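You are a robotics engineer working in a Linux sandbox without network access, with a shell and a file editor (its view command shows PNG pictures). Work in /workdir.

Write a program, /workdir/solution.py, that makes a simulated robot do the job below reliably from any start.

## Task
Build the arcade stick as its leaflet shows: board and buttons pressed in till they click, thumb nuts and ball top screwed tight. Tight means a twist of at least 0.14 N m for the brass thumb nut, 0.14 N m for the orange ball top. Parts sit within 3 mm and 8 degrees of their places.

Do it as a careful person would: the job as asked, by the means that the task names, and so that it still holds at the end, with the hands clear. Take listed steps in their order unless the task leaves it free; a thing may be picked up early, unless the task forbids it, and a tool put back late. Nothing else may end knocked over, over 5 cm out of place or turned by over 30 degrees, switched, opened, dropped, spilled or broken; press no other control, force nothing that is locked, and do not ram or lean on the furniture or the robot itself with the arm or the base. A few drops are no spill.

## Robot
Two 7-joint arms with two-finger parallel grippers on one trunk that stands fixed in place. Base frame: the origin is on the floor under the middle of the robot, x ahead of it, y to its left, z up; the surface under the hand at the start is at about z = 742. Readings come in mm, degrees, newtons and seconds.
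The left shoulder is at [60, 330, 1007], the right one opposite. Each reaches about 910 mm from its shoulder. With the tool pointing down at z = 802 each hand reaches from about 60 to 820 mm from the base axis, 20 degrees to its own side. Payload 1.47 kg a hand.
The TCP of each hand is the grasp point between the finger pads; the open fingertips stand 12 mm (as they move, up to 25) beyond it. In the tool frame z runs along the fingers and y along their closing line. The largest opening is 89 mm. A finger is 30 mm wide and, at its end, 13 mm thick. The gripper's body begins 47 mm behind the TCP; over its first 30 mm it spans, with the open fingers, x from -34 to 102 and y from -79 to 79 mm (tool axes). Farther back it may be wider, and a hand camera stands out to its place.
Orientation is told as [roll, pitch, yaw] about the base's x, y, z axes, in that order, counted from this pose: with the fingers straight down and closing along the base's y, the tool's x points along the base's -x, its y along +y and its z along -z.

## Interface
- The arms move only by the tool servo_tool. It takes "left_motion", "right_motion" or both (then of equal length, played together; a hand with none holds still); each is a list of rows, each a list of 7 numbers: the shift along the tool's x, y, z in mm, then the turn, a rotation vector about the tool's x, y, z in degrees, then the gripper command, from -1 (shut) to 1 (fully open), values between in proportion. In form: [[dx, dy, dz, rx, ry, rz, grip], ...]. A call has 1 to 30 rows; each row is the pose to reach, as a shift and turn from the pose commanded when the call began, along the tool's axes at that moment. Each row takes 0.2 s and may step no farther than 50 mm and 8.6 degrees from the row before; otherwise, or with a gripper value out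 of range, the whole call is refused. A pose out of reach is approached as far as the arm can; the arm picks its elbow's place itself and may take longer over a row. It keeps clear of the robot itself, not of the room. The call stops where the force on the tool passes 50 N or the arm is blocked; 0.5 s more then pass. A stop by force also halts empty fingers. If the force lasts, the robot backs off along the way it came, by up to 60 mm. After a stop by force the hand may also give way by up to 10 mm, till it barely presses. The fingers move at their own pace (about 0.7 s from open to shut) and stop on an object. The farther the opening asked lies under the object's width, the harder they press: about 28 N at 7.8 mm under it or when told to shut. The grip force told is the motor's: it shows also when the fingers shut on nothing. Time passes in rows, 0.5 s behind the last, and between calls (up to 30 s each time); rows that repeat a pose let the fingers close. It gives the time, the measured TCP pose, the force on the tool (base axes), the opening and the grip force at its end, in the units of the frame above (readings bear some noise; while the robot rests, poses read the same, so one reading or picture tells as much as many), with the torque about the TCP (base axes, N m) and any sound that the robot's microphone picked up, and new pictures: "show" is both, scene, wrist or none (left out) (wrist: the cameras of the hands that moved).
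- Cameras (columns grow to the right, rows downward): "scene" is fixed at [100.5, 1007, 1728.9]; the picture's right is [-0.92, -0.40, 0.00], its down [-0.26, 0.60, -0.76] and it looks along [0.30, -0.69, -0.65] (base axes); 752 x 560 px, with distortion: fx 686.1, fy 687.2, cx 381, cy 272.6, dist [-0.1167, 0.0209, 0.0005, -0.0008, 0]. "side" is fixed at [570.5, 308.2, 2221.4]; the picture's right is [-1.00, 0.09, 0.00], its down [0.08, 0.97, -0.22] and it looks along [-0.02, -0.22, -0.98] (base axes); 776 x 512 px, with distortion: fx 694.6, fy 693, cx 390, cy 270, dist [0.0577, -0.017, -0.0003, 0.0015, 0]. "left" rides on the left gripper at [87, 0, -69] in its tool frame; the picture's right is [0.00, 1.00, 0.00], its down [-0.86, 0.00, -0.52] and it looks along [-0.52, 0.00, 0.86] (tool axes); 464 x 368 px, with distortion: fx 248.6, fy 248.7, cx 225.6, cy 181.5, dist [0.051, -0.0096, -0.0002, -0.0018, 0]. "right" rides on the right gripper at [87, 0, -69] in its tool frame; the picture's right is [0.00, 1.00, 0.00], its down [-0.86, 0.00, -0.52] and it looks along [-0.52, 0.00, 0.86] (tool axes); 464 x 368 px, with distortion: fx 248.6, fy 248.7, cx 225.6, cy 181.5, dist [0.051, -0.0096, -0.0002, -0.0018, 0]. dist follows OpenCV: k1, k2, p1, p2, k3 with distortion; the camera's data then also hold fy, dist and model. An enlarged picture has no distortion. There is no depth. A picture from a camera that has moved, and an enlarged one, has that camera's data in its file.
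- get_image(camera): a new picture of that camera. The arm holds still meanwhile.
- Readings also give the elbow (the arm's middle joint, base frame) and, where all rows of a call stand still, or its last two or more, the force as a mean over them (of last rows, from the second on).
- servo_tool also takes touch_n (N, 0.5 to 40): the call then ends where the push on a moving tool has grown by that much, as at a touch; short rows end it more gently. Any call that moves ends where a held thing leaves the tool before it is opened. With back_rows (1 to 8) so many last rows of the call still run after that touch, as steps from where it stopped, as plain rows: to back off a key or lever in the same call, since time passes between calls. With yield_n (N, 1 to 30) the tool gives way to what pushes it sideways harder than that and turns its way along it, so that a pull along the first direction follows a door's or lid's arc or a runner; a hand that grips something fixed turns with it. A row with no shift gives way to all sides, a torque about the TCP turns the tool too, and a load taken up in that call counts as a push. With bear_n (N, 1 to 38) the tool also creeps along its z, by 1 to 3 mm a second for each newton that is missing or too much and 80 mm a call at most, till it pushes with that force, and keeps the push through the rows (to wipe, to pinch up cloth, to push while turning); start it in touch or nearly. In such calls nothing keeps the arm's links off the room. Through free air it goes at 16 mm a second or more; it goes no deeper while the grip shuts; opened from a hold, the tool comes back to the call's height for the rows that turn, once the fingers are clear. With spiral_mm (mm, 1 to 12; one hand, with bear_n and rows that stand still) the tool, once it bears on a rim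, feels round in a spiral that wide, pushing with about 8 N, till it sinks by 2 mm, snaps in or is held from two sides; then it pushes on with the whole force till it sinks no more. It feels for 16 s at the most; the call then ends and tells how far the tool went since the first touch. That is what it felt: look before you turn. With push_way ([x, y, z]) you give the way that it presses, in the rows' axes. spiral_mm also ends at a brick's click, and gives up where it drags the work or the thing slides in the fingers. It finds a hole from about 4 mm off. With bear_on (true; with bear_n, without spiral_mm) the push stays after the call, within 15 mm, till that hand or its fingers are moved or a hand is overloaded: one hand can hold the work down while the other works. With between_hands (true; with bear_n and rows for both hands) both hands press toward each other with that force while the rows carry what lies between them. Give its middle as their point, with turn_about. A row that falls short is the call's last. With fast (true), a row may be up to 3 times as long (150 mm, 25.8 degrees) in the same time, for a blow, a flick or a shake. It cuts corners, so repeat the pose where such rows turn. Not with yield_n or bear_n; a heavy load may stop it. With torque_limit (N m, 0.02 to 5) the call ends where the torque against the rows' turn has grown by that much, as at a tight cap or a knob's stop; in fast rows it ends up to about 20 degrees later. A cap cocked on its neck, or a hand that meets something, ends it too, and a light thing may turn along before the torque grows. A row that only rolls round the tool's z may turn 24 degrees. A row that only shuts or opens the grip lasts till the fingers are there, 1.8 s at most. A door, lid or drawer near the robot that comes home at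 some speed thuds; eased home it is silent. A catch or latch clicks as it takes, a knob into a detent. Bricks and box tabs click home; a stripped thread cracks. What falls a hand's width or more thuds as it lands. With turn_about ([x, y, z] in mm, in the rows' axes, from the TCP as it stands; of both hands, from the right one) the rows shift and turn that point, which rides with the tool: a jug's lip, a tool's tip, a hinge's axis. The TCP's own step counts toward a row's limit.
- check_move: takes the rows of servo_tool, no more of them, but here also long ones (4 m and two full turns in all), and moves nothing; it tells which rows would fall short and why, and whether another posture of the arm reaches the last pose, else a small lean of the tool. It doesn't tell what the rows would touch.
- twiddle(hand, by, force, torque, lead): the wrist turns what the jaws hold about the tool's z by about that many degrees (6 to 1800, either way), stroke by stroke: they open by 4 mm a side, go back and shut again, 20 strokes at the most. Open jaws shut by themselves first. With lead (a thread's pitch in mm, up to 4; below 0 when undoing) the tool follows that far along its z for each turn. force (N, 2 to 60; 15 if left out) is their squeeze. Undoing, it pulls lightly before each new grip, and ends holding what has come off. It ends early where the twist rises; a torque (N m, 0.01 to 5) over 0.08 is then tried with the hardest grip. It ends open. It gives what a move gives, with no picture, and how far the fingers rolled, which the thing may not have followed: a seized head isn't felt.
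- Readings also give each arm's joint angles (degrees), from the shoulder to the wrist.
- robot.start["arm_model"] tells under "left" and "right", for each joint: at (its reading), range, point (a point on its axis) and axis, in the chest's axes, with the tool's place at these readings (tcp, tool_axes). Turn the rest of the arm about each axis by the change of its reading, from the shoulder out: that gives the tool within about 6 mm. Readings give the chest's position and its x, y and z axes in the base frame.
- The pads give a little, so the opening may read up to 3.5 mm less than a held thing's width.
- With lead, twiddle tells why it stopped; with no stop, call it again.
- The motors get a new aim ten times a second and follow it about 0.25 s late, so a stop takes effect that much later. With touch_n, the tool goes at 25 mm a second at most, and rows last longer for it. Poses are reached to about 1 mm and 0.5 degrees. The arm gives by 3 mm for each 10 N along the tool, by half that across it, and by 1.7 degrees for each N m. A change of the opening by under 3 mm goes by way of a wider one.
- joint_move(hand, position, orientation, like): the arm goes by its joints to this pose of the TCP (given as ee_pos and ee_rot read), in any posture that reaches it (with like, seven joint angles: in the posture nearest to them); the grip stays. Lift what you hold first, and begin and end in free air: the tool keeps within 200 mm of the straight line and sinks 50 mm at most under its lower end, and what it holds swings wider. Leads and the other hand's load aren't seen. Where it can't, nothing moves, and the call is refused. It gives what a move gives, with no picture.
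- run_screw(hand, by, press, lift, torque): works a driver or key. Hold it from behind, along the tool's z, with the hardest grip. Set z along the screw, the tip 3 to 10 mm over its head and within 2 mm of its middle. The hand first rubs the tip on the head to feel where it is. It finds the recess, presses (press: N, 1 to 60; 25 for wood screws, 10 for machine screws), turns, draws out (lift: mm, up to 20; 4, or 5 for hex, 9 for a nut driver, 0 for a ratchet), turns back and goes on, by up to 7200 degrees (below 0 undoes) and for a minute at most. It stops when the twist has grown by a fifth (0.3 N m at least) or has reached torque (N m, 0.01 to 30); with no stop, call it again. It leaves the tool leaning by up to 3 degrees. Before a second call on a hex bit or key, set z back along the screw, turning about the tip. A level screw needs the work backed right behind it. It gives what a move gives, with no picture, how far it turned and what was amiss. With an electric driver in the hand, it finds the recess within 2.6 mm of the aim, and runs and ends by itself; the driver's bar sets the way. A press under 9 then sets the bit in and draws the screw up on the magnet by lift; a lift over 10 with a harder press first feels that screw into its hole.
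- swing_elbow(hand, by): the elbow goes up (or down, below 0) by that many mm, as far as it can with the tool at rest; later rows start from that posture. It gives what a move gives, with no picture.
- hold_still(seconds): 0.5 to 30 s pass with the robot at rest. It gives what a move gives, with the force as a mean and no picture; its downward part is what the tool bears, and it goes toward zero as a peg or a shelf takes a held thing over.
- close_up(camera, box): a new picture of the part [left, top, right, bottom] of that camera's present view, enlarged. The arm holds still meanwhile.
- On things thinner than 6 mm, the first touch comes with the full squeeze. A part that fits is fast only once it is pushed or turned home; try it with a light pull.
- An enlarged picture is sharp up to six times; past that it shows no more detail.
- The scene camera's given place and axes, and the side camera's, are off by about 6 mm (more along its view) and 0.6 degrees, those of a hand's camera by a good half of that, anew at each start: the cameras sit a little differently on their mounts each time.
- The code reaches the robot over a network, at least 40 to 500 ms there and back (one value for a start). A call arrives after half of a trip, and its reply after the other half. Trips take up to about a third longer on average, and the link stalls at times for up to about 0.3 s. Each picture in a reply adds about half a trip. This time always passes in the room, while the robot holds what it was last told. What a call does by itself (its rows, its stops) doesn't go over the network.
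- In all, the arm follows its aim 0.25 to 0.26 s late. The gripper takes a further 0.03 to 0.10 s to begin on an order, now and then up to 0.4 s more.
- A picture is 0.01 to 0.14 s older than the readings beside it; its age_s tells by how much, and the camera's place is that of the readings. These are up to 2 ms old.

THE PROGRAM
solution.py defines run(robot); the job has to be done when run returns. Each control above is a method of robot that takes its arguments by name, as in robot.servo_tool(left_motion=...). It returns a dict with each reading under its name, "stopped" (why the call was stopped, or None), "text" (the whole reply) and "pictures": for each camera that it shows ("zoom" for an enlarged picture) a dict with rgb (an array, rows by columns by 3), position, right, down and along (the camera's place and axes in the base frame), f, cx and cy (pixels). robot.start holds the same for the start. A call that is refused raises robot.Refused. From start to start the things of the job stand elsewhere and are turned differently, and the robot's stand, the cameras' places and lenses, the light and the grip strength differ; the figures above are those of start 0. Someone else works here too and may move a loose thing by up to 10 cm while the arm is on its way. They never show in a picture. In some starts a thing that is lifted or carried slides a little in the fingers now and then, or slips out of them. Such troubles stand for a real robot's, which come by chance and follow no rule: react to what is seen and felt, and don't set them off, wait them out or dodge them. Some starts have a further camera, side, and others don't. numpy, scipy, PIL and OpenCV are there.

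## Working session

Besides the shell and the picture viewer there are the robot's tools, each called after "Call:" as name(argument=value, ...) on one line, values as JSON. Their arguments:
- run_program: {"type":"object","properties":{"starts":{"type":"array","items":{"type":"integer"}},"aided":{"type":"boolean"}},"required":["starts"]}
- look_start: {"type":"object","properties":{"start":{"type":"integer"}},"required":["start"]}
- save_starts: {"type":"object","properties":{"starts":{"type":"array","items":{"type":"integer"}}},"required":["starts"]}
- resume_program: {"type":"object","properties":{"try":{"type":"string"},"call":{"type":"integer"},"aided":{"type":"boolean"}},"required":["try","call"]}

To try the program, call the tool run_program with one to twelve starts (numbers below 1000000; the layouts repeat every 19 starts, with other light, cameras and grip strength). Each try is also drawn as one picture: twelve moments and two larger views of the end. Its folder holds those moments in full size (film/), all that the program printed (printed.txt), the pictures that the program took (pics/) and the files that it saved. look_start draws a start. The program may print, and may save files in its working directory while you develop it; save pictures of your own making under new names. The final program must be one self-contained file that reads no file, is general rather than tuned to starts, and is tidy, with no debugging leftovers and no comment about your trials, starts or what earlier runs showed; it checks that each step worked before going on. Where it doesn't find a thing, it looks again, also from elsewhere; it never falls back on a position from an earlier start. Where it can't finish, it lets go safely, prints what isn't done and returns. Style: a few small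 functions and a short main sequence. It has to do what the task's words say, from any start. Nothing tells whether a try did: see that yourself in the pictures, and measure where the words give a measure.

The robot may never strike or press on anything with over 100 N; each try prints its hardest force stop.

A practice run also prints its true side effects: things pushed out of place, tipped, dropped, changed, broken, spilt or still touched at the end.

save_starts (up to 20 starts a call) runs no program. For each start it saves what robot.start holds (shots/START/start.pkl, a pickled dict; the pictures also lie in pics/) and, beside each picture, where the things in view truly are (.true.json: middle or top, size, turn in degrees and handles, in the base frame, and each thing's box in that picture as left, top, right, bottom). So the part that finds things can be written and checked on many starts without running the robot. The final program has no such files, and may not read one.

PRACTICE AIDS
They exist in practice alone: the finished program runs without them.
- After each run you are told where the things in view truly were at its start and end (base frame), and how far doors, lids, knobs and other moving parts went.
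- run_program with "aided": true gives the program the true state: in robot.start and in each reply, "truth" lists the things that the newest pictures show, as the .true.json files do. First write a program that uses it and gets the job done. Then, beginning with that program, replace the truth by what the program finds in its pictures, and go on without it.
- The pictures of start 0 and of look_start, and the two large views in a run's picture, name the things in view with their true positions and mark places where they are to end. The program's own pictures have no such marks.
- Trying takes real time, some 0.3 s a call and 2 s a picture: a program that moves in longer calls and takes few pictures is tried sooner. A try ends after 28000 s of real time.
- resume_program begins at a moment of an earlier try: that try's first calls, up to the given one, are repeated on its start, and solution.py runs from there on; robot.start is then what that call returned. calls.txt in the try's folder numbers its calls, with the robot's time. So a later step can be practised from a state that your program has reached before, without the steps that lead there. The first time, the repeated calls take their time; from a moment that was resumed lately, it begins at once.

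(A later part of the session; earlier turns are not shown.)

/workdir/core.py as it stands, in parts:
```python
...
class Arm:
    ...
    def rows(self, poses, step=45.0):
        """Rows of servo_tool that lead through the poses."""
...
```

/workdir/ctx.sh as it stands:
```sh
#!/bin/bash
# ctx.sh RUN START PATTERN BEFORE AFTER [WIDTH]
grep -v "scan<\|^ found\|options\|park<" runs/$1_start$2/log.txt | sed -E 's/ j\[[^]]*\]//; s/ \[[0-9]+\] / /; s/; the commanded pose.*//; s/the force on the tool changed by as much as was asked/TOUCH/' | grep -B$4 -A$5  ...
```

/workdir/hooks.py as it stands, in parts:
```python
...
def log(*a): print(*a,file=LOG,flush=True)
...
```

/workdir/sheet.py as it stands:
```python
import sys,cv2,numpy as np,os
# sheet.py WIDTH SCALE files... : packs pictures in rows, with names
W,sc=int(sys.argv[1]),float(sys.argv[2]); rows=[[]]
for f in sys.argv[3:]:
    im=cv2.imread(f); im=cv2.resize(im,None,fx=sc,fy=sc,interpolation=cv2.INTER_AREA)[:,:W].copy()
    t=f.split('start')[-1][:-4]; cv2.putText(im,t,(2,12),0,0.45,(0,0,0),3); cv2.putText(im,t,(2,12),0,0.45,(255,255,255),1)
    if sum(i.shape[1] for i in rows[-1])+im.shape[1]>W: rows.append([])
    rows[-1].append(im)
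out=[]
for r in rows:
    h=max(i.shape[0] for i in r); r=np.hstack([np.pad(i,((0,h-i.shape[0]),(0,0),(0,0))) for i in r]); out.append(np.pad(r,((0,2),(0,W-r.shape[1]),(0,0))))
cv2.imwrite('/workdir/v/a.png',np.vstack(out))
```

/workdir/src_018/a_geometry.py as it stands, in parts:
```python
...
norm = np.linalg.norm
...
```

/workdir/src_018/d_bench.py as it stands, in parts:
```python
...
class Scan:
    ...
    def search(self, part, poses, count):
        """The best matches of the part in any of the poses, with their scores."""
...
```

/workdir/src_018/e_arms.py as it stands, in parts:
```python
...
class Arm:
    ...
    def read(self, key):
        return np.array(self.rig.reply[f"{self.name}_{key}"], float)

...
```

```bash
cd /workdir && for s in 14 13 12 5; do echo "=== $s"; ./ctx.sh 018 $s "STEP 2 " 0 $([ $s = 14 ] && echo 62 || echo 34) 170 | grep -v "work_fingers<take\|^    t.* travel<go_to_best.*o8[89]"| awk '{print} /^DONE/{exit}'; done
```

```text
=== 14
STEP 2 top panel (0, 0, 50.0) t405 cpu 73
  k017_id_top q 0.77 [287.9, 151.9, 762.0] yaw -89.8 tilt 0.0 moved [-0.1, -0.1, -0.0]
  k018_take_top q 0.77 [288.18, 151.83, 762.0] yaw -89.7 tilt 0.0 moved [0.28, -0.07, 0.0]
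    t428 r settle<close_on<take [270.4, 146.2, 797.3] [0.2, 45.1, 21.7] F[0.0, -0.1, 0.2] o21.7 
    t430 r settle<close_on<take [269.1, 146.9, 797.6] [0.2, 45.1, 21.7] F[0.7, -0.3, -0.5] o21.7 
    t432 r lower<close_on<take [269.0, 147.0, 784.4] [0.3, 45.1, 21.6] F[-0.2, -0.6, -0.6] o21.7 
    t433 r work_fingers<close_on<take<mount [268.8, 146.7, 785.0] [0.3, 45.1, 21.7] F[-1.3, 0.2, 2.3] o11.3 
    t435 r close_on<take<mount [267.8, 147.2, 814.8] [0.2, 45.1, 21.6] F[0.0, -0.7, -1.4] o11.3 
  k019_check_grasp_top q 0.73 [288.1, 152.97, 791.8] yaw -90.0 tilt 0.1 moved [0.91, 0.68, -0.0]
      free q 0.80 [288.17, 152.75, 791.76] yaw -90.1 tilt 0.4 moved [0.98, 0.46, -0.05]
    t441 r travel<go_to_best [304.0, -150.3, 854.3] [0.1, 44.7, -61.0] F[-0.2, -0.5, -2.1] o11.3 
  k020_check_grasp_top q 0.82 [312.08, -169.89, 831.41] yaw -172.6 tilt 0.3 moved [-0.13, 0.04, 0.0] in case [19.7, 1.7, 89.4]
      free q 0.89 [312.39, -169.83, 831.29] yaw -172.5 tilt 0.2 moved [0.18, 0.1, -0.12]
    t443 r settle<insert<mount [304.7, -149.3, 843.4] [0.1, 44.7, -61.0] F[-0.5, 0.3, -1.4] o11.3 
    t444 r settle<insert<mount [304.6, -149.2, 843.0] [0.6, 44.7, -60.3] F[-0.1, 0.1, -0.9] o11.3 
    t446 r settle<insert<mount [305.9, -150.0, 841.8] [0.5, 44.7, -60.3] F[-0.7, 0.6, -0.7] o11.3 
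    t447 r settle<insert<mount [306.5, -150.7, 841.7] [-0.2, 44.8, -61.3] F[0.1, 0.1, -1.2] o11.3 
    t448 r settle<insert<mount [305.7, -149.8, 840.5] [0.5, 44.8, -60.8] F[-0.5, -0.3, -2.2] o11.3 
    t451 r lower<feel_in [304.8, -149.6, 816.1] [0.5, 44.8, -60.8] F[-0.2, 0.1, -1.4] o11.3 
    t452 r work_fingers<let_go<release<insert [304.9, -149.6, 816.2] [0.5, 44.8, -60.8] F[0.5, 0.0, 0.4] o21.0 
    t454 r let_go<release<insert [303.7, -150.5, 840.7] [0.5, 44.8, -60.8] F[0.1, 0.3, 0.0] o21.0 
  k021_id_top q 0.77 [313.04, -169.0, 792.0] yaw -172.6 tilt 0.0 moved [-0.68, 0.38, 0.0] in case [20.5, 0.6, 50.0]
  k022_take_top q 0.89 [313.2, -169.03, 792.0] yaw -172.5 tilt 0.0 moved [0.16, -0.03, 0.0] in case [20.4, 0.5, 50.0]
    t484 l settle<close_on<take [298.5, -138.7, 827.6] [0.0, 44.9, 118.6] F[0.4, 0.5, 0.6] o21.4 
    t486 l lower<close_on<take [298.6, -139.7, 816.0] [-0.1, 44.9, 118.5] F[-0.5, 0.0, -0.4] o21.4 
    t488 l work_fingers<close_on<take<mount [298.7, -139.6, 816.4] [-0.1, 45.0, 118.6] F[-0.1, 0.2, 0.9] o10.2 
    t490 l close_on<take<mount [297.5, -138.8, 847.1] [-0.1, 44.9, 118.5] F[-0.3, -0.8, 0.0] o0.2 stopped in row 5 (left hand): the held thing left the tool
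SETBACK the top panel has slipped out
STEP 2 top panel (0, 0, 50.0) t596 cpu 96
  k024_id_top q 0.74 [314.41, -168.06, 792.0] yaw -171.2 tilt 0.0 moved [0.41, -0.06, 0.0] in case [21.2, -0.9, 50.0]
  k025_take_top q 0.90 [314.69, -168.14, 792.0] yaw -171.1 tilt 0.0 moved [0.28, -0.08, 0.0] in case [21.1, -1.1, 50.0]
    t646 l settle<close_on<take [305.3, -175.3, 826.9] [0.2, 44.8, 119.9] F[-0.2, 0.8, -0.5] o21.4 
    t648 l lower<close_on<take [306.3, -177.6, 815.7] [0.3, 44.8, 119.9] F[-0.1, -0.3, 0.4] o21.4 
    t650 l work_fingers<close_on<take<mount [306.3, -178.0, 816.9] [0.3, 44.9, 119.9] F[-0.6, -0.6, 2.5] o9.7 
    t652 l close_on<take<mount [305.6, -176.8, 845.6] [0.3, 44.8, 119.9] F[0.2, 0.3, -0.5] o0.1 stopped in row 5 (left hand): the held thing left the tool
SETBACK the top panel has slipped out
STEP 2 top panel (0, 0, 50.0) t757 cpu 131
  k027_id_top q 0.76 [316.46, -164.66, 792.0] yaw -172.1 tilt 0.0 moved [0.46, 1.34, 0.0] in case [24.3, -3.3, 50.0]
  k028_take_top q 0.80 [316.46, -165.23, 792.0] yaw -172.2 tilt 0.0 moved [-0.0, -0.57, 0.0] in case [23.8, -3.3, 50.0]
    t804 r settle<close_on<take [314.8, -162.5, 828.1] [0.2, 45.1, -26.8] F[0.0, -0.5, -0.7] o46.1 
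    t805 r settle<close_on<take [313.6, -161.5, 826.9] [-0.2, 44.7, -26.6] F[0.4, 1.3, 0.2] o46.1 
    t807 r lower<close_on<take [313.3, -161.8, 813.7] [-0.2, 44.7, -26.6] F[0.0, 0.5, -0.2] o46.1 
    t809 r work_fingers<close_on<take<mount [313.4, -161.8, 814.1] [0.0, 44.8, -26.3] F[-0.5, -0.3, 0.9] o35.5 
    t811 r close_on<take<mount [313.6, -160.1, 843.7] [-0.1, 44.7, -26.5] F[0.4, 1.2, -0.7] o35.5 
  k029_check_grasp_top q 0.80 [316.94, -163.69, 821.61] yaw -173.5 tilt 0.1 moved [0.27, -0.11, 0.0] in case [25.2, -4.0, 79.6]
=== 13
STEP 2 top panel (0, 0, 50.0) t403 cpu 56
  k020_id_top q 0.91 [308.98, 225.05, 762.0] yaw -97.0 tilt 0.0 moved [0.98, 1.05, 0.0]
  k021_take_top q 0.89 [308.75, 225.0, 762.0] yaw -97.0 tilt 0.0 moved [-0.23, -0.06, -0.0]
    t424 l settle<close_on<take [306.3, 205.7, 797.9] [-0.2, 44.9, 82.9] F[0.5, -0.6, 0.0] o20.5 
    t426 l lower<close_on<take [306.0, 205.9, 785.8] [-0.2, 44.9, 82.9] F[-0.4, 0.9, 0.7] o20.5 
    t427 l work_fingers<close_on<take<mount [306.3, 206.1, 785.9] [0.0, 45.4, 83.0] F[0.5, -0.8, 0.9] o7.8 
    t429 l close_on<take<mount [306.4, 207.2, 816.7] [0.5, 44.9, 83.4] F[0.5, 0.2, -1.7] o7.8 
  k022_check_grasp_top q 0.91 [308.42, 227.03, 792.97] yaw -97.0 tilt 0.6 moved [-0.29, 0.7, -0.0]
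      free q 0.91 [308.39, 226.96, 792.85] yaw -97.0 tilt 0.6 moved [-0.32, 0.64, -0.11]
    t435 l travel<go_to_best [311.9, -42.6, 857.1] [-0.5, 45.2, -0.6] F[-0.7, 0.6, -2.3] o7.8 
  k023_check_grasp_top q 0.90 [331.52, -42.56, 833.14] yaw 179.8 tilt 0.4 moved [-0.11, 0.0, 0.0] in case [19.2, 0.9, 91.1]
      free q 0.91 [331.64, -42.51, 833.06] yaw 179.8 tilt 0.4 moved [0.01, 0.05, -0.09]
    t437 l settle<insert<mount [312.2, -42.4, 843.5] [0.3, 45.2, -0.1] F[-0.5, -0.3, -1.2] o7.8 
    t438 l settle<insert<mount [312.2, -42.4, 843.5] [0.3, 45.2, -0.1] F[-0.7, 0.3, -0.9] o7.8 
    t439 l settle<insert<mount [313.4, -41.8, 843.1] [-0.3, 45.5, -0.5] F[0.4, 0.7, -1.4] o7.8 
    t441 l settle<insert<mount [312.6, -41.4, 841.9] [0.0, 44.8, -0.3] F[0.1, -1.0, -1.2] o7.8 
    t442 l settle<insert<mount [312.3, -41.3, 842.6] [0.3, 45.4, -0.1] F[0.3, -0.1, -0.2] o7.8 
    t445 l lower<feel_in [313.3, -43.0, 815.9] [0.2, 45.3, -0.1] F[-0.8, 0.1, 0.3] o7.8 stopped in row 11 (left hand): TOUCH
    t446 l work_fingers<let_go<release<insert [313.3, -43.0, 815.8] [0.2, 45.3, -0.1] F[-0.3, 0.4, -1.1] o18.1 
    t448 l let_go<release<insert [312.9, -42.9, 840.6] [0.2, 45.3, -0.1] F[0.5, -0.3, 0.0] o18.1 
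  k024_id_top q 0.85 [332.9, -42.74, 792.0] yaw 179.8 tilt 0.0 moved [0.49, -0.97, 0.0] in case [19.0, -0.5, 50.0]
  k025_take_top q 0.88 [332.57, -42.95, 792.0] yaw 179.7 tilt 0.0 moved [-0.33, -0.21, -0.0] in case [18.8, -0.2, 50.0]
    t467 l settle<close_on<take [323.1, -49.1, 827.0] [-0.3, 45.0, 110.9] F[0.1, -0.3, 0.5] o21.3 
    t468 l settle<close_on<take [321.7, -48.8, 826.9] [-0.3, 45.0, 110.9] F[-0.3, -0.1, 0.2] o21.3 
    t470 l lower<close_on<take [321.8, -48.0, 815.8] [0.2, 44.7, 111.2] F[-0.8, 0.4, 0.5] o21.3 
    t471 l work_fingers<close_on<take<mount [322.4, -48.7, 817.1] [0.3, 45.0, 111.1] F[-1.7, 0.3, 5.2] o9.7 
    t473 l close_on<take<mount [322.0, -47.9, 834.7] [0.1, 44.9, 111.1] F[0.2, 0.4, 0.4] o0.1 stopped in row 4 (left hand): the held thing left the tool
=== 12
STEP 2 top panel (0, 0, 50.0) t373 cpu 59
  k020_id_top q 0.87 [323.65, 186.57, 762.0] yaw -82.8 tilt 0.0 moved [-0.35, 0.57, -0.0]
  k021_take_top q 0.88 [323.54, 186.71, 762.0] yaw -82.9 tilt 0.0 moved [-0.11, 0.14, -0.0]
    t391 l settle<close_on<take [320.5, 183.9, 797.0] [-0.2, 45.1, 62.1] F[0.8, 0.2, 0.0] o45.9 
    t393 l lower<close_on<take [321.0, 184.2, 784.5] [-0.2, 45.1, 62.1] F[0.0, 0.1, 0.3] o45.9 
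    t394 l work_fingers<close_on<take<mount [321.0, 183.9, 785.4] [-0.1, 45.1, 62.2] F[-1.0, 0.3, 4.1] o34.8 
    t396 l close_on<take<mount [320.9, 184.5, 814.2] [-0.1, 45.1, 62.2] F[-0.3, 0.0, -1.0] o34.8 
  k022_check_grasp_top q 0.85 [324.19, 187.84, 790.8] yaw -84.1 tilt 0.0 moved [0.74, 0.52, -0.0]
      free q 0.87 [324.16, 187.74, 790.61] yaw -84.1 tilt 0.1 moved [0.71, 0.43, -0.19]
    t402 l travel<go_to_best [328.2, -194.2, 855.2] [-0.1, 45.0, 137.0] F[0.0, 0.5, -0.3] o34.8 
  k023_check_grasp_top q 0.79 [326.12, -190.37, 831.61] yaw -9.3 tilt 0.1 moved [0.22, -0.19, 0.0] in case [19.1, -1.1, 89.6]
      free q 0.85 [325.99, -190.3, 831.71] yaw -9.2 tilt 0.1 moved [0.09, -0.12, 0.09]
    t404 l settle<insert<mount [326.3, -192.8, 844.1] [-0.1, 45.0, 137.0] F[-0.7, 0.4, -1.7] o34.8 
    t405 l settle<insert<mount [327.6, -192.9, 842.8] [-0.2, 44.9, 137.0] F[-0.7, 0.6, -1.4] o34.8 
    t408 l lower<feel_in [327.5, -192.6, 815.7] [-0.1, 45.0, 137.1] F[0.1, -0.8, 0.0] o34.8 
    t409 l work_fingers<let_go<release<insert [327.6, -192.6, 814.4] [-0.1, 44.9, 137.1] F[0.5, 0.2, -0.7] o44.9 
    t410 l let_go<release<insert [326.9, -193.3, 839.8] [-0.1, 44.9, 137.1] F[-0.3, 0.3, -0.1] o44.9 
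  k024_id_top q 0.83 [325.01, -188.32, 792.0] yaw -9.0 tilt 0.0 moved [-0.18, 0.95, 0.0] in case [20.9, 0.3, 50.0]
  k025_take_top q 0.91 [325.26, -188.65, 792.0] yaw -9.0 tilt 0.0 moved [0.26, -0.33, -0.0] in case [20.6, 0.0, 50.0]
    t430 l settle<close_on<take [336.2, -191.8, 828.0] [0.0, 45.0, 47.5] F[0.2, -0.3, 0.0] o25.8 
    t432 l lower<close_on<take [336.3, -192.2, 815.3] [-0.1, 45.0, 47.5] F[0.1, 0.1, 0.2] o25.8 
    t433 l work_fingers<close_on<take<mount [336.2, -192.3, 815.6] [-0.1, 45.0, 47.5] F[-0.4, -0.2, 0.5] o15.4 
    t434 l close_on<take<mount [335.5, -192.4, 845.3] [-0.1, 45.0, 47.5] F[-0.7, -0.2, -1.8] o15.4 
  k026_check_grasp_top q 0.87 [324.63, -188.77, 821.7] yaw -10.2 tilt 0.0 moved [0.07, -0.02, 0.0] in case [20.4, 0.6, 79.7]
      free q 0.90 [324.7, -188.81, 821.67] yaw -10.2 tilt 0.1 moved [0.14, -0.07, -0.03]
    t440 l travel<go_to_best [326.0, -197.8, 854.6] [-0.1, 44.9, 138.5] F[-0.9, 0.1, -1.6] o15.4 
  k027_check_grasp_top q 0.87 [322.67, -208.58, 830.96] yaw 80.9 tilt 0.1 moved [0.1, 0.05, -0.0] in case [0.5, -0.6, 89.0]
=== 5
STEP 2 top panel (0, 0, 50.0) t376 cpu 58
  k020_id_top q 0.83 [381.58, 63.86, 762.0] yaw -90.4 tilt 0.0 moved [-0.42, -0.14, -0.0]
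  k021_take_top q 0.83 [381.89, 64.08, 762.0] yaw -90.4 tilt 0.0 moved [0.31, 0.22, -0.0]
    t403 l settle<close_on<take [378.0, 61.9, 797.3] [-0.1, 44.9, 54.7] F[-0.7, 0.1, 0.8] o45.6 
    t405 l lower<close_on<take [377.7, 61.6, 784.3] [0.0, 44.9, 54.8] F[-0.8, 0.0, -0.3] o45.6 
    t407 l work_fingers<close_on<take<mount [377.7, 61.5, 785.1] [-0.1, 45.0, 54.8] F[0.5, -0.4, 0.6] o35.1 
    t408 l close_on<take<mount [378.0, 61.7, 814.3] [0.0, 45.0, 54.8] F[0.4, 0.0, -0.8] o35.1 
  k022_check_grasp_top q 0.84 [381.8, 64.7, 791.2] yaw -92.0 tilt 0.1 moved [-0.36, 0.41, 0.0]
      free q 0.87 [381.92, 64.82, 791.47] yaw -92.1 tilt 0.1 moved [-0.25, 0.53, 0.28]
    t413 l travel<go_to_best [367.9, -219.3, 853.1] [-0.5, 45.0, 141.2] F[0.4, -0.2, -1.3] o35.1 
  k023_check_grasp_top q 0.83 [365.06, -215.18, 830.28] yaw -5.2 tilt 0.3 moved [-0.03, -0.08, -0.0] in case [21.0, -0.2, 88.3]
      free q 0.84 [365.1, -215.17, 830.3] yaw -5.2 tilt 0.2 moved [0.0, -0.07, 0.02]
    t415 l settle<insert<mount [367.8, -221.1, 843.2] [0.2, 44.9, 141.8] F[0.6, -0.6, -2.1] o35.1 
    t416 l settle<insert<mount [368.2, -220.6, 843.0] [-0.5, 45.0, 141.3] F[0.0, -0.1, -1.4] o35.1 
    t417 l settle<insert<mount [368.0, -220.2, 842.5] [0.2, 45.0, 141.4] F[0.2, -0.3, -1.7] o35.1 
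    t420 l lower<feel_in [367.0, -220.5, 815.0] [0.1, 45.0, 141.3] F[0.1, -0.5, -0.5] o35.1 
    t421 l work_fingers<let_go<release<insert [366.8, -220.4, 813.9] [0.1, 45.0, 141.2] F[-0.4, -0.2, -0.3] o45.1 
    t423 l let_go<release<insert [367.4, -219.7, 839.0] [0.1, 45.0, 141.3] F[-0.7, 0.2, -0.3] o45.1 
    check left_ left hand would fall short: row 4, 5, 6, 7 (row 4: joint 7 at its end (1 is at the shoulder); short by 32.0 mm and 27.0 degrees; another posture of the ar
  k024_id_top q 0.78 [364.08, -216.77, 792.0] yaw -5.5 tilt 0.0 moved [-0.72, -0.62, 0.0] in case [19.3, 0.7, 50.0]
  k025_take_top q 0.78 [364.13, -216.51, 792.0] yaw -5.5 tilt 0.0 moved [0.05, 0.26, -0.0] in case [19.6, 0.6, 50.0]
    t456 r settle<close_on<take [366.8, -220.7, 826.1] [-0.2, 45.0, 139.9] F[-0.4, -0.2, -1.1] o45.7 
    t457 r lower<close_on<take [366.8, -220.3, 814.1] [-0.2, 45.0, 139.9] F[0.3, 0.4, -0.2] o45.7 
    t459 r work_fingers<close_on<take<mount [366.5, -219.7, 814.8] [-0.2, 45.1, 140.0] F[-0.9, 1.3, 3.7] o35.0 
    t461 r close_on<take<mount [368.0, -218.7, 844.8] [-0.2, 45.1, 140.0] F[0.7, 0.0, -0.8] o35.0 
  k026_check_grasp_top q 0.82 [365.38, -214.38, 822.0] yaw -6.8 tilt 0.0 moved [-0.25, 1.13, -0.0] in case [21.8, -0.4, 80.0]
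```

```bash
cd /workdir && cat > pg.py <<'EOF'
import re,glob,sys,numpy as np
H={'r0':(-10,5),'r1':(-10,-33),'y0':(26,19),'y1':(26,-19)}
for f in sorted(glob.glob('runs/0%s_start*/log.txt'%sys.argv[1])):
    L=open(f).read().split('\n')
    for i,l in enumerate(L):
        m=re.search(r'take_top q [\d.]+ (\[.*?\]) yaw ([-\d.]+)',l)
        if not m: continue
        c=np.array(eval(m[1])); yaw=float(m[2]); rows=[]
        for k in L[i+1:i+12]:
            mm=re.search(r'\] (.) (\S+) (\[.*?\]) (\[.*?\]) F(\[.*?\]) o([\d.]+)',k)
            if mm: rows.append((mm[2].split('<')[0],np.array(eval(mm[3])),eval(mm[4]),eval(mm[5]),float(mm[6]),mm[1]))
        j=[n for n,r in enumerate(rows) if r[0]=='work_fingers']
        if not j: continue
        lo,cl,up=rows[j[0]-1:j[0]+2]
        a=np.radians(yaw); d=lo[1]-c; u=np.array([d[0]*np.cos(a)+d[1]*np.sin(a),-d[0]*np.sin(a)+d[1]*np.cos(a)])
        pair=min(((p,q) for p in H for q in H if p<q),key=lambda pq:np.linalg.norm((np.add(H[pq[0]],H[pq[1]]))/2-u)+abs(np.linalg.norm(np.subtract(H[pq[0]],H[pq[1]]))-17.4-lo[4])*3)
        print(f.split('/')[1],lo[5],pair,'rel',round((lo[2][2]-yaw+180)%360-180),'z',round(lo[1][2]-c[2],1),round(cl[1][2]-c[2],1),'Fz',cl[3][2],'open',lo[4],cl[4],up[4],'panel z',c[2])
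EOF
python3 pg.py '1[78]'
```

```text
017_start0 l ('r1', 'y0') rel 146 z 21.7 22.2 Fz -0.3 open 45.9 35.8 35.8 panel z 762.0
017_start1 l ('r1', 'y0') rel 146 z 21.7 22.5 Fz 2.2 open 46.2 35.6 35.6 panel z 762.0
017_start11 l ('r1', 'y0') rel 145 z 23.0 23.4 Fz 0.9 open 45.7 34.8 34.8 panel z 762.0
017_start13 r ('r0', 'y1') rel 56 z 22.9 24.2 Fz 4.0 open 25.6 14.8 14.8 panel z 762.0
017_start15 l ('r1', 'y0') rel 145 z 23.6 23.9 Fz 0.7 open 46.3 34.4 34.4 panel z 762.0
017_start17 l ('r1', 'y0') rel 146 z 22.7 23.1 Fz 3.2 open 45.4 35.1 35.1 panel z 762.0
017_start2 l ('r1', 'y0') rel 146 z 22.9 23.3 Fz 0.4 open 45.9 35.3 35.3 panel z 762.0
017_start4 l ('r1', 'y0') rel 145 z 23.1 23.5 Fz -0.4 open 45.6 35.0 35.0 panel z 762.0
017_start9 l ('r1', 'y0') rel 146 z 23.0 23.7 Fz 2.3 open 45.7 34.7 34.7 panel z 762.0
018_start0 l ('r1', 'y0') rel 145 z 22.2 22.9 Fz 1.3 open 45.3 35.3 35.3 panel z 762.0
018_start12 l ('r1', 'y0') rel 145 z 22.5 23.4 Fz 4.1 open 45.9 34.8 34.8 panel z 762.0
018_start12 l ('r0', 'y1') rel 56 z 23.3 23.6 Fz 0.5 open 25.8 15.4 15.4 panel z 792.0
018_start13 l ('y0', 'y1') rel 180 z 23.8 23.9 Fz 0.9 open 20.5 7.8 7.8 panel z 762.0
018_start13 l ('r0', 'y0') rel -68 z 23.8 25.1 Fz 5.2 open 21.3 9.7 0.1 panel z 792.0
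018_start13 l ('r1', 'y0') rel -34 z 22.2 23.4 Fz 4.3 open 46.0 35.0 35.0 panel z 792.0
018_start14 r ('r1', 'y1') rel 111 z 22.4 23.0 Fz 2.3 open 21.7 11.3 11.3 panel z 762.0
018_start14 l ('r1', 'y1') rel -69 z 24.0 24.4 Fz 0.9 open 21.4 10.2 0.2 panel z 792.0
018_start14 l ('r0', 'y0') rel -69 z 23.7 24.9 Fz 2.5 open 21.4 9.7 0.1 panel z 792.0
018_start14 r ('r1', 'y0') rel 146 z 21.7 22.1 Fz 0.9 open 46.1 35.5 35.5 panel z 792.0
018_start16 l ('r1', 'y0') rel 146 z 23.0 23.2 Fz 0.2 open 45.5 34.9 34.9 panel z 762.0
018_start18 l ('r1', 'y0') rel 145 z 23.1 23.5 Fz 3.8 open 45.4 34.8 34.8 panel z 762.0
018_start3 l ('r1', 'y0') rel 146 z 22.8 23.6 Fz 4.1 open 46.1 34.7 34.7 panel z 762.0
018_start4 l ('r1', 'y0') rel 146 z 21.1 22.2 Fz 2.5 open 45.5 35.8 35.8 panel z 762.0
018_start5 l ('r1', 'y0') rel 145 z 22.3 23.1 Fz 0.6 open 45.6 35.1 35.1 panel z 762.0
018_start5 r ('r1', 'y0') rel 145 z 22.1 22.8 Fz 3.7 open 45.7 35.0 35.0 panel z 792.0
018_start6 l ('r1', 'y0') rel 145 z 21.1 22.2 Fz 3.7 open 45.6 35.7 35.7 panel z 762.0
018_start7 l ('r1', 'y0') rel 145 z 22.9 23.7 Fz 1.8 open 45.6 34.8 34.8 panel z 762.0
018_start8 r ('r1', 'y0') rel -34 z 23.6 23.9 Fz 2.7 open 46.5 34.5 34.5 panel z 762.0
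```

```bash
cd /workdir && ./ctx.sh 018 3 "sleeve isn't held" 22 22 | grep -v "travel<go_to_best.*o8[89]"; echo ==== 4;  ./ctx.sh 018 4 "washer isn't" 20 14 | grep -v "travel<go_to_best.*o8[89]"; echo === 8; ./ctx.sh 018 8 "left hand didn't" 8 8
```

```text
    t2129 l work_fingers<take<mount<mount [493.6, 179.4, 833.5] [-0.1, -0.1, 60.2] F[0.1, 0.6, 0.1] o26.6 
  k135_take_sleeve q 0.88 [494.04, 178.59, 750.0] yaw 0.0 tilt 0.0 moved [-0.1, 0.16, -0.0]
    t2131 l settle<close_on<take [492.5, 179.3, 809.7] [0.4, 0.0, 59.7] F[0.6, -0.4, -0.8] o26.6 
    t2132 l settle<close_on<take [494.3, 178.4, 809.8] [-0.1, 0.0, 60.3] F[-0.1, 0.1, 0.4] o26.6 
    t2134 l lower<close_on<take [494.5, 179.1, 788.8] [-0.1, 0.0, 60.3] F[0.0, 0.5, 0.0] o26.6 
    t2135 l work_fingers<close_on<take<mount [494.5, 179.1, 788.7] [-0.1, 0.0, 60.3] F[-0.5, -0.1, 0.4] o12.2 
    t2137 l close_on<take<mount [494.4, 178.4, 818.8] [-0.1, 0.0, 60.3] F[-0.8, -0.4, 0.3] o12.2 
  k136_check_grasp_sleeve q 0.53 [494.2, 177.94, 780.1] yaw 60.0 tilt 0.0 moved [0.26, 0.04, -0.0]
      free q 0.65 [493.09, 176.14, 783.33] yaw 60.0 tilt 1.8 moved [-0.85, -1.76, 3.23]
    t2140 l travel<go_to_best [374.6, -38.9, 881.9] [-0.1, 2.3, 44.3] F[-0.6, -0.6, 0.7] o12.2 
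  k137_follow_lid_top q 0.50 [374.72, -121.0, 792.0] yaw -90.9 tilt 0.0 moved [0.24, 0.21, -0.0] in case [-0.2, 0.2, 50.0]
  k138_check_grasp_sleeve q 0.59 [371.77, -41.83, 846.56] yaw 44.0 tilt 0.5 moved [0.07, -0.12, 0.0] in case [-79.1, -4.2, 104.6]
      free q 0.84 [370.34, -43.11, 849.54] yaw 44.0 tilt 0.9 moved [-1.36, -1.4, 2.98]
    t2142 l settle<insert<mount [376.5, -36.8, 869.4] [-0.3, 2.9, 44.2] F[-1.5, -1.5, 2.2] o12.2 
    t2143 l lower<feel_in [375.9, -36.0, 860.1] [-0.4, 3.0, 44.2] F[-1.9, -1.5, 0.5] o12.2 stopped in row 5 (left hand): TOUCH
    t2144 l lower<feel_in [376.1, -36.0, 860.0] [-0.4, 3.0, 44.2] F[-1.3, -1.7, 1.8] o12.2 stopped in row 4 (left hand): TOUCH
    t2151 l bear<feel_in<insert<mount [376.6, -36.4, 853.3] [0.2, 2.9, 44.3] F[-0.8, -1.3, 0.7] o12.2 the left tool went since the first touch: [0.4, 0.0, -6.1] | stopped in row 6 (left hand
    t2153 l insert<mount<mount [376.5, -35.9, 867.8] [0.1, 2.9, 44.2] F[-0.2, -0.1, 0.1] o12.2 
  k139_follow_lid_top q 0.51 [374.51, -121.03, 792.0] yaw -91.0 tilt 0.0 moved [-0.21, -0.04, -0.0] in case [0.0, -0.2, 50.0]
  k140_check_grasp_sleeve q 0.00 [378.13, -32.25, 835.51] yaw 43.9 tilt 0.3 moved [6.22, 8.0, 0.0] in case [-88.8, 2.0, 93.5]
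      free q 0.00 [378.13, -32.25, 835.51] yaw 43.9 tilt 0.3 moved [6.22, 8.0, 0.0]
SETBACK the sleeve isn't held as it should be
    t2157 l travel<go_to_best [523.6, 4.5, 790.7] [0.1, 3.2, 60.0] F[0.4, -0.2, 0.5] o12.2 
    t2159 l lower<set_down<empty_hand [523.7, 4.6, 781.0] [0.1, 3.2, 60.0] F[-0.8, -0.8, 0.6] o12.2 stopped in row 5 (left hand): TOUCH
    t2160 l work_fingers<let_go<release<set_do [523.7, 4.6, 780.9] [0.1, 3.2, 60.0] F[-0.2, -0.3, 0.6] o22.3 
    t2162 l let_go<release<set_down [523.1, 4.5, 807.1] [0.1, 3.2, 60.0] F[-0.8, -0.6, -0.2] o22.3 
STEP 17 sleeve (-80, -4, 49) t2244 cpu 183
  k142_id_sleeve q 0.96 [521.04, -0.05, 742.0] yaw -0.0 tilt 0.0 moved [-2.96, -0.05, -0.0]
    t2271 r work_fingers<take<mount<mount [520.0, 1.3, 824.4] [0.0, 0.1, -119.9] F[0.3, 0.8, 0.4] o26.3 
  k143_take_sleeve q 0.97 [521.11, -0.01, 742.0] yaw -0.0 tilt 0.0 moved [0.06, 0.04, 0.0]
    t2273 r settle<close_on<take [521.6, -0.1, 802.7] [0.0, 0.0, -119.9] F[-0.2, 0.2, 0.7] o26.3 
    t2275 r lower<close_on<take [522.2, -0.3, 780.7] [0.0, 0.1, -119.9] F[0.2, 0.0, 0.2] o26.3 
    t2276 r work_fingers<close_on<take<mount [522.2, -0.4, 780.7] [0.0, 0.0, -120.4] F[0.9, 0.3, 0.6] o12.0 
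    t2278 r close_on<take<mount [522.1, -0.1, 809.9] [0.0, 0.0, -120.4] F[0.6, 0.2, 0.2] o12.0 
  k144_check_grasp_sleeve q 0.83 [521.76, -0.98, 771.2] yaw -120.0 tilt 0.0 moved [0.75, -1.27, -0.0]
      free q 0.85 [521.6, -0.69, 771.5] yaw -120.0 tilt 0.7 moved [0.6, -0.98, 0.3]
    t2282 r travel<go_to_best [373.3, -41.5, 885.8] [-0.1, -0.2, -61.2] F[-0.9, -0.3, -0.9] o12.0 
  k145_follow_lid_top q 0.82 [374.52, -121.1, 792.0] yaw -91.0 tilt 0.0 moved [0.01, -0.07, 0.0] in case [0.1, 0.0, 50.0]
  k146_check_grasp_sleeve q 0.89 [373.82, -42.42, 847.1] yaw -60.9 tilt 0.2 moved [-0.08, -0.02, 0.0] in case [-78.7, -2.0, 105.1]
      free q 0.88 [373.45, -42.2, 847.59] yaw -60.8 tilt 0.8 moved [-0.44, 0.2, 0.48]
==== 4
    t1670 l close_on<take<mount [676.2, 98.3, 813.5] [0.3, 0.2, 149.9] F[-0.1, 0.5, 0.6] o37.8 
  k142_check_grasp_dust q 0.78 [675.31, 98.96, 792.4] yaw 150.0 tilt 0.0 moved [-0.1, -0.62, -0.0]
      free q 0.86 [674.94, 99.18, 791.97] yaw 150.0 tilt 0.5 moved [-0.47, -0.4, -0.43]
    t1676 l travel<go_to_best [464.2, -153.2, 878.7] [0.6, 0.1, 56.3] F[-0.6, -0.2, 0.3] o37.8 
    t1676 l travel<go_to_best [462.6, -150.3, 867.1] [0.1, 0.0, 56.4] F[-1.5, 0.2, 0.0] o37.8 
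  k143_follow_lid_top q 0.61 [463.35, -230.45, 792.0] yaw -93.8 tilt 0.0 moved [0.01, -0.05, -0.0] in case [0.1, 0.0, 50.0]
  k144_check_grasp_dust q 0.72 [463.37, -149.41, 846.0] yaw 56.4 tilt 0.3 moved [-0.04, 0.02, -0.0] in case [-80.9, -5.3, 104.0]
      free q 0.71 [463.47, -149.31, 845.84] yaw 56.5 tilt 0.7 moved [0.06, 0.12, -0.16]
    t1679 l settle<insert<mount [465.0, -151.2, 856.0] [0.2, 0.4, 56.4] F[-0.2, 0.1, -0.2] o37.8 
    t1680 l settle<insert<mount [465.0, -151.2, 856.1] [0.3, -0.1, 55.9] F[-0.6, 0.6, -0.1] o37.8 
    t1681 l settle<insert<mount [463.6, -151.8, 855.0] [0.2, 0.4, 56.4] F[0.1, 1.2, -0.7] o37.8 
    t1682 l settle<insert<mount [463.7, -151.7, 855.1] [0.2, 0.4, 56.4] F[-0.4, 0.8, 0.5] o37.8 
    t1683 l settle<insert<mount [463.8, -151.4, 853.6] [0.8, 0.0, 55.9] F[-0.5, -0.1, 0.1] o37.8 
    t1686 l lower<feel_in [464.6, -151.2, 819.9] [0.7, 0.0, 55.9] F[0.2, -0.1, 1.1] o37.8 
    t1687 l work_fingers<let_go<release<insert [464.3, -151.0, 818.6] [0.7, 0.0, 55.9] F[0.8, 0.1, 0.0] o47.7 
    t1689 l let_go<release<insert [464.3, -150.6, 844.0] [0.7, 0.0, 55.9] F[0.7, -0.1, 0.8] o47.7 
  k145_follow_lid_top q 0.57 [463.38, -230.44, 792.0] yaw -93.8 tilt 0.0 moved [0.03, 0.01, 0.0] in case [-0.0, 0.0, 50.0]
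  k146_id_dust q 0.00 [464.72, -148.57, 792.33] yaw 56.2 tilt 0.0 moved [0.0, 1.78, -2.67] in case [-81.8, -4.1, 50.3]
SETBACK the dust washer isn't where it was expected
STEP 18 dust washer (-80, -4, 53.0) t1793 cpu 125
  k148_id_dust q 0.00 [397.78, -114.67, 789.67] yaw 0.0 tilt 0.0 moved [-6.22, -2.67, -5.33] in case [-111.1, -73.2, 47.7]
SETBACK the dust washer isn't where it was expected
  k149_id_dust q 0.72 [464.33, -149.5, 794.26] yaw -0.1 tilt 0.0 moved [0.33, 0.5, -0.74] in case [-80.8, -4.4, 52.3]
DONE dust washer case [463.38, -230.44, 742.0] yaw -93.8 tilt 0.0
STEP 19 ball top (-80, -4, 80.3) t1818 cpu 126
  k150_id_ball q 0.88 [692.1, 298.14, 742.0] yaw -0.0 tilt 0.0 moved [2.1, 0.14, -8.0]
=== 8
STEP 19 ball top (-80, -4, 80.3) t2431 cpu 178
    t2440 l travel<go_to_best [469.3, 337.9, 930.4] [-0.4, -13.5, -115.4] F[0.3, -0.2, 0.1] o88.7 
    t2444 l travel<go_to_best [758.2, 245.2, 876.1] [0.0, -20.3, -45.0] F[-0.3, 0.6, 0.3] o88.7 
    t2450 l travel<go_to_best [530.0, 213.1, 901.2] [0.7, 4.9, -147.1] F[-0.5, 0.4, -0.4] o88.7 
    t2454 l travel<go_to_best [808.3, 190.5, 905.2] [0.1, 20.0, 149.9] F[-0.7, 0.1, 0.8] o88.7 
  k149_id_ball q 0.82 [821.32, 188.57, 742.0] yaw -0.0 tilt 0.0 moved [5.32, 0.57, -8.0]
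    t2479 l travel<go_to_best [772.4, 188.8, 890.8] [-0.1, 30.0, -165.0] F[0.5, 0.4, 0.5] o88.7 
    t2483 l travel<go_to_best [815.0, 186.0, 858.9] [1.1, 30.2, -164.6] F[-0.7, 0.7, 1.6] o88.7 stopped in row 4 (left hand): TOUCH
SETBACK the left hand didn't get there: stopped in row 4 (left hand): TOUCH
STEP 19 ball top (-80, -4, 80.3) t2583 cpu 184
    t2598 l travel<go_to_best [811.6, 192.4, 904.8] [0.0, 20.2, 149.8] F[-0.1, -0.7, 0.0] o88.7 
    t2604 l travel<go_to_best [531.4, 228.3, 898.5] [1.0, -3.0, -124.2] F[0.5, -0.1, -0.1] o88.7 
    t2608 l travel<go_to_best [779.2, 260.1, 878.2] [0.2, -19.9, -60.3] F[0.4, 0.6, 0.2] o88.7 
  k151_id_ball q 0.73 [821.24, 188.23, 742.0] yaw 0.0 tilt 0.0 moved [1.24, 0.23, -8.0]
    t2623 l travel<go_to_best [530.2, 208.5, 891.8] [0.9, 9.0, -157.3] F[-0.2, 0.1, -0.3] o88.7 
    t2639 l travel<go_to_best [814.9, 191.5, 817.9] [0.1, 19.9, 165.1] F[0.0, -0.1, 0.7] o88.7 
    t2640 l work_fingers<take<mount<mount [814.9, 191.4, 818.0] [0.1, 19.9, 165.1] F[-0.1, -0.4, -1.2] o48.7 
```

```bash
cd /workdir && python3 sheet.py 1860 1 runs/018_start3/k13[68]*.jpg runs/018_start3/k140*.jpg runs/018_start3/k146*.jpg runs/018_start4/k14[69]*.jpg runs/018_start8/k149*.jpg runs/018_start8/k151*.jpg
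```

```text
(no output)
```

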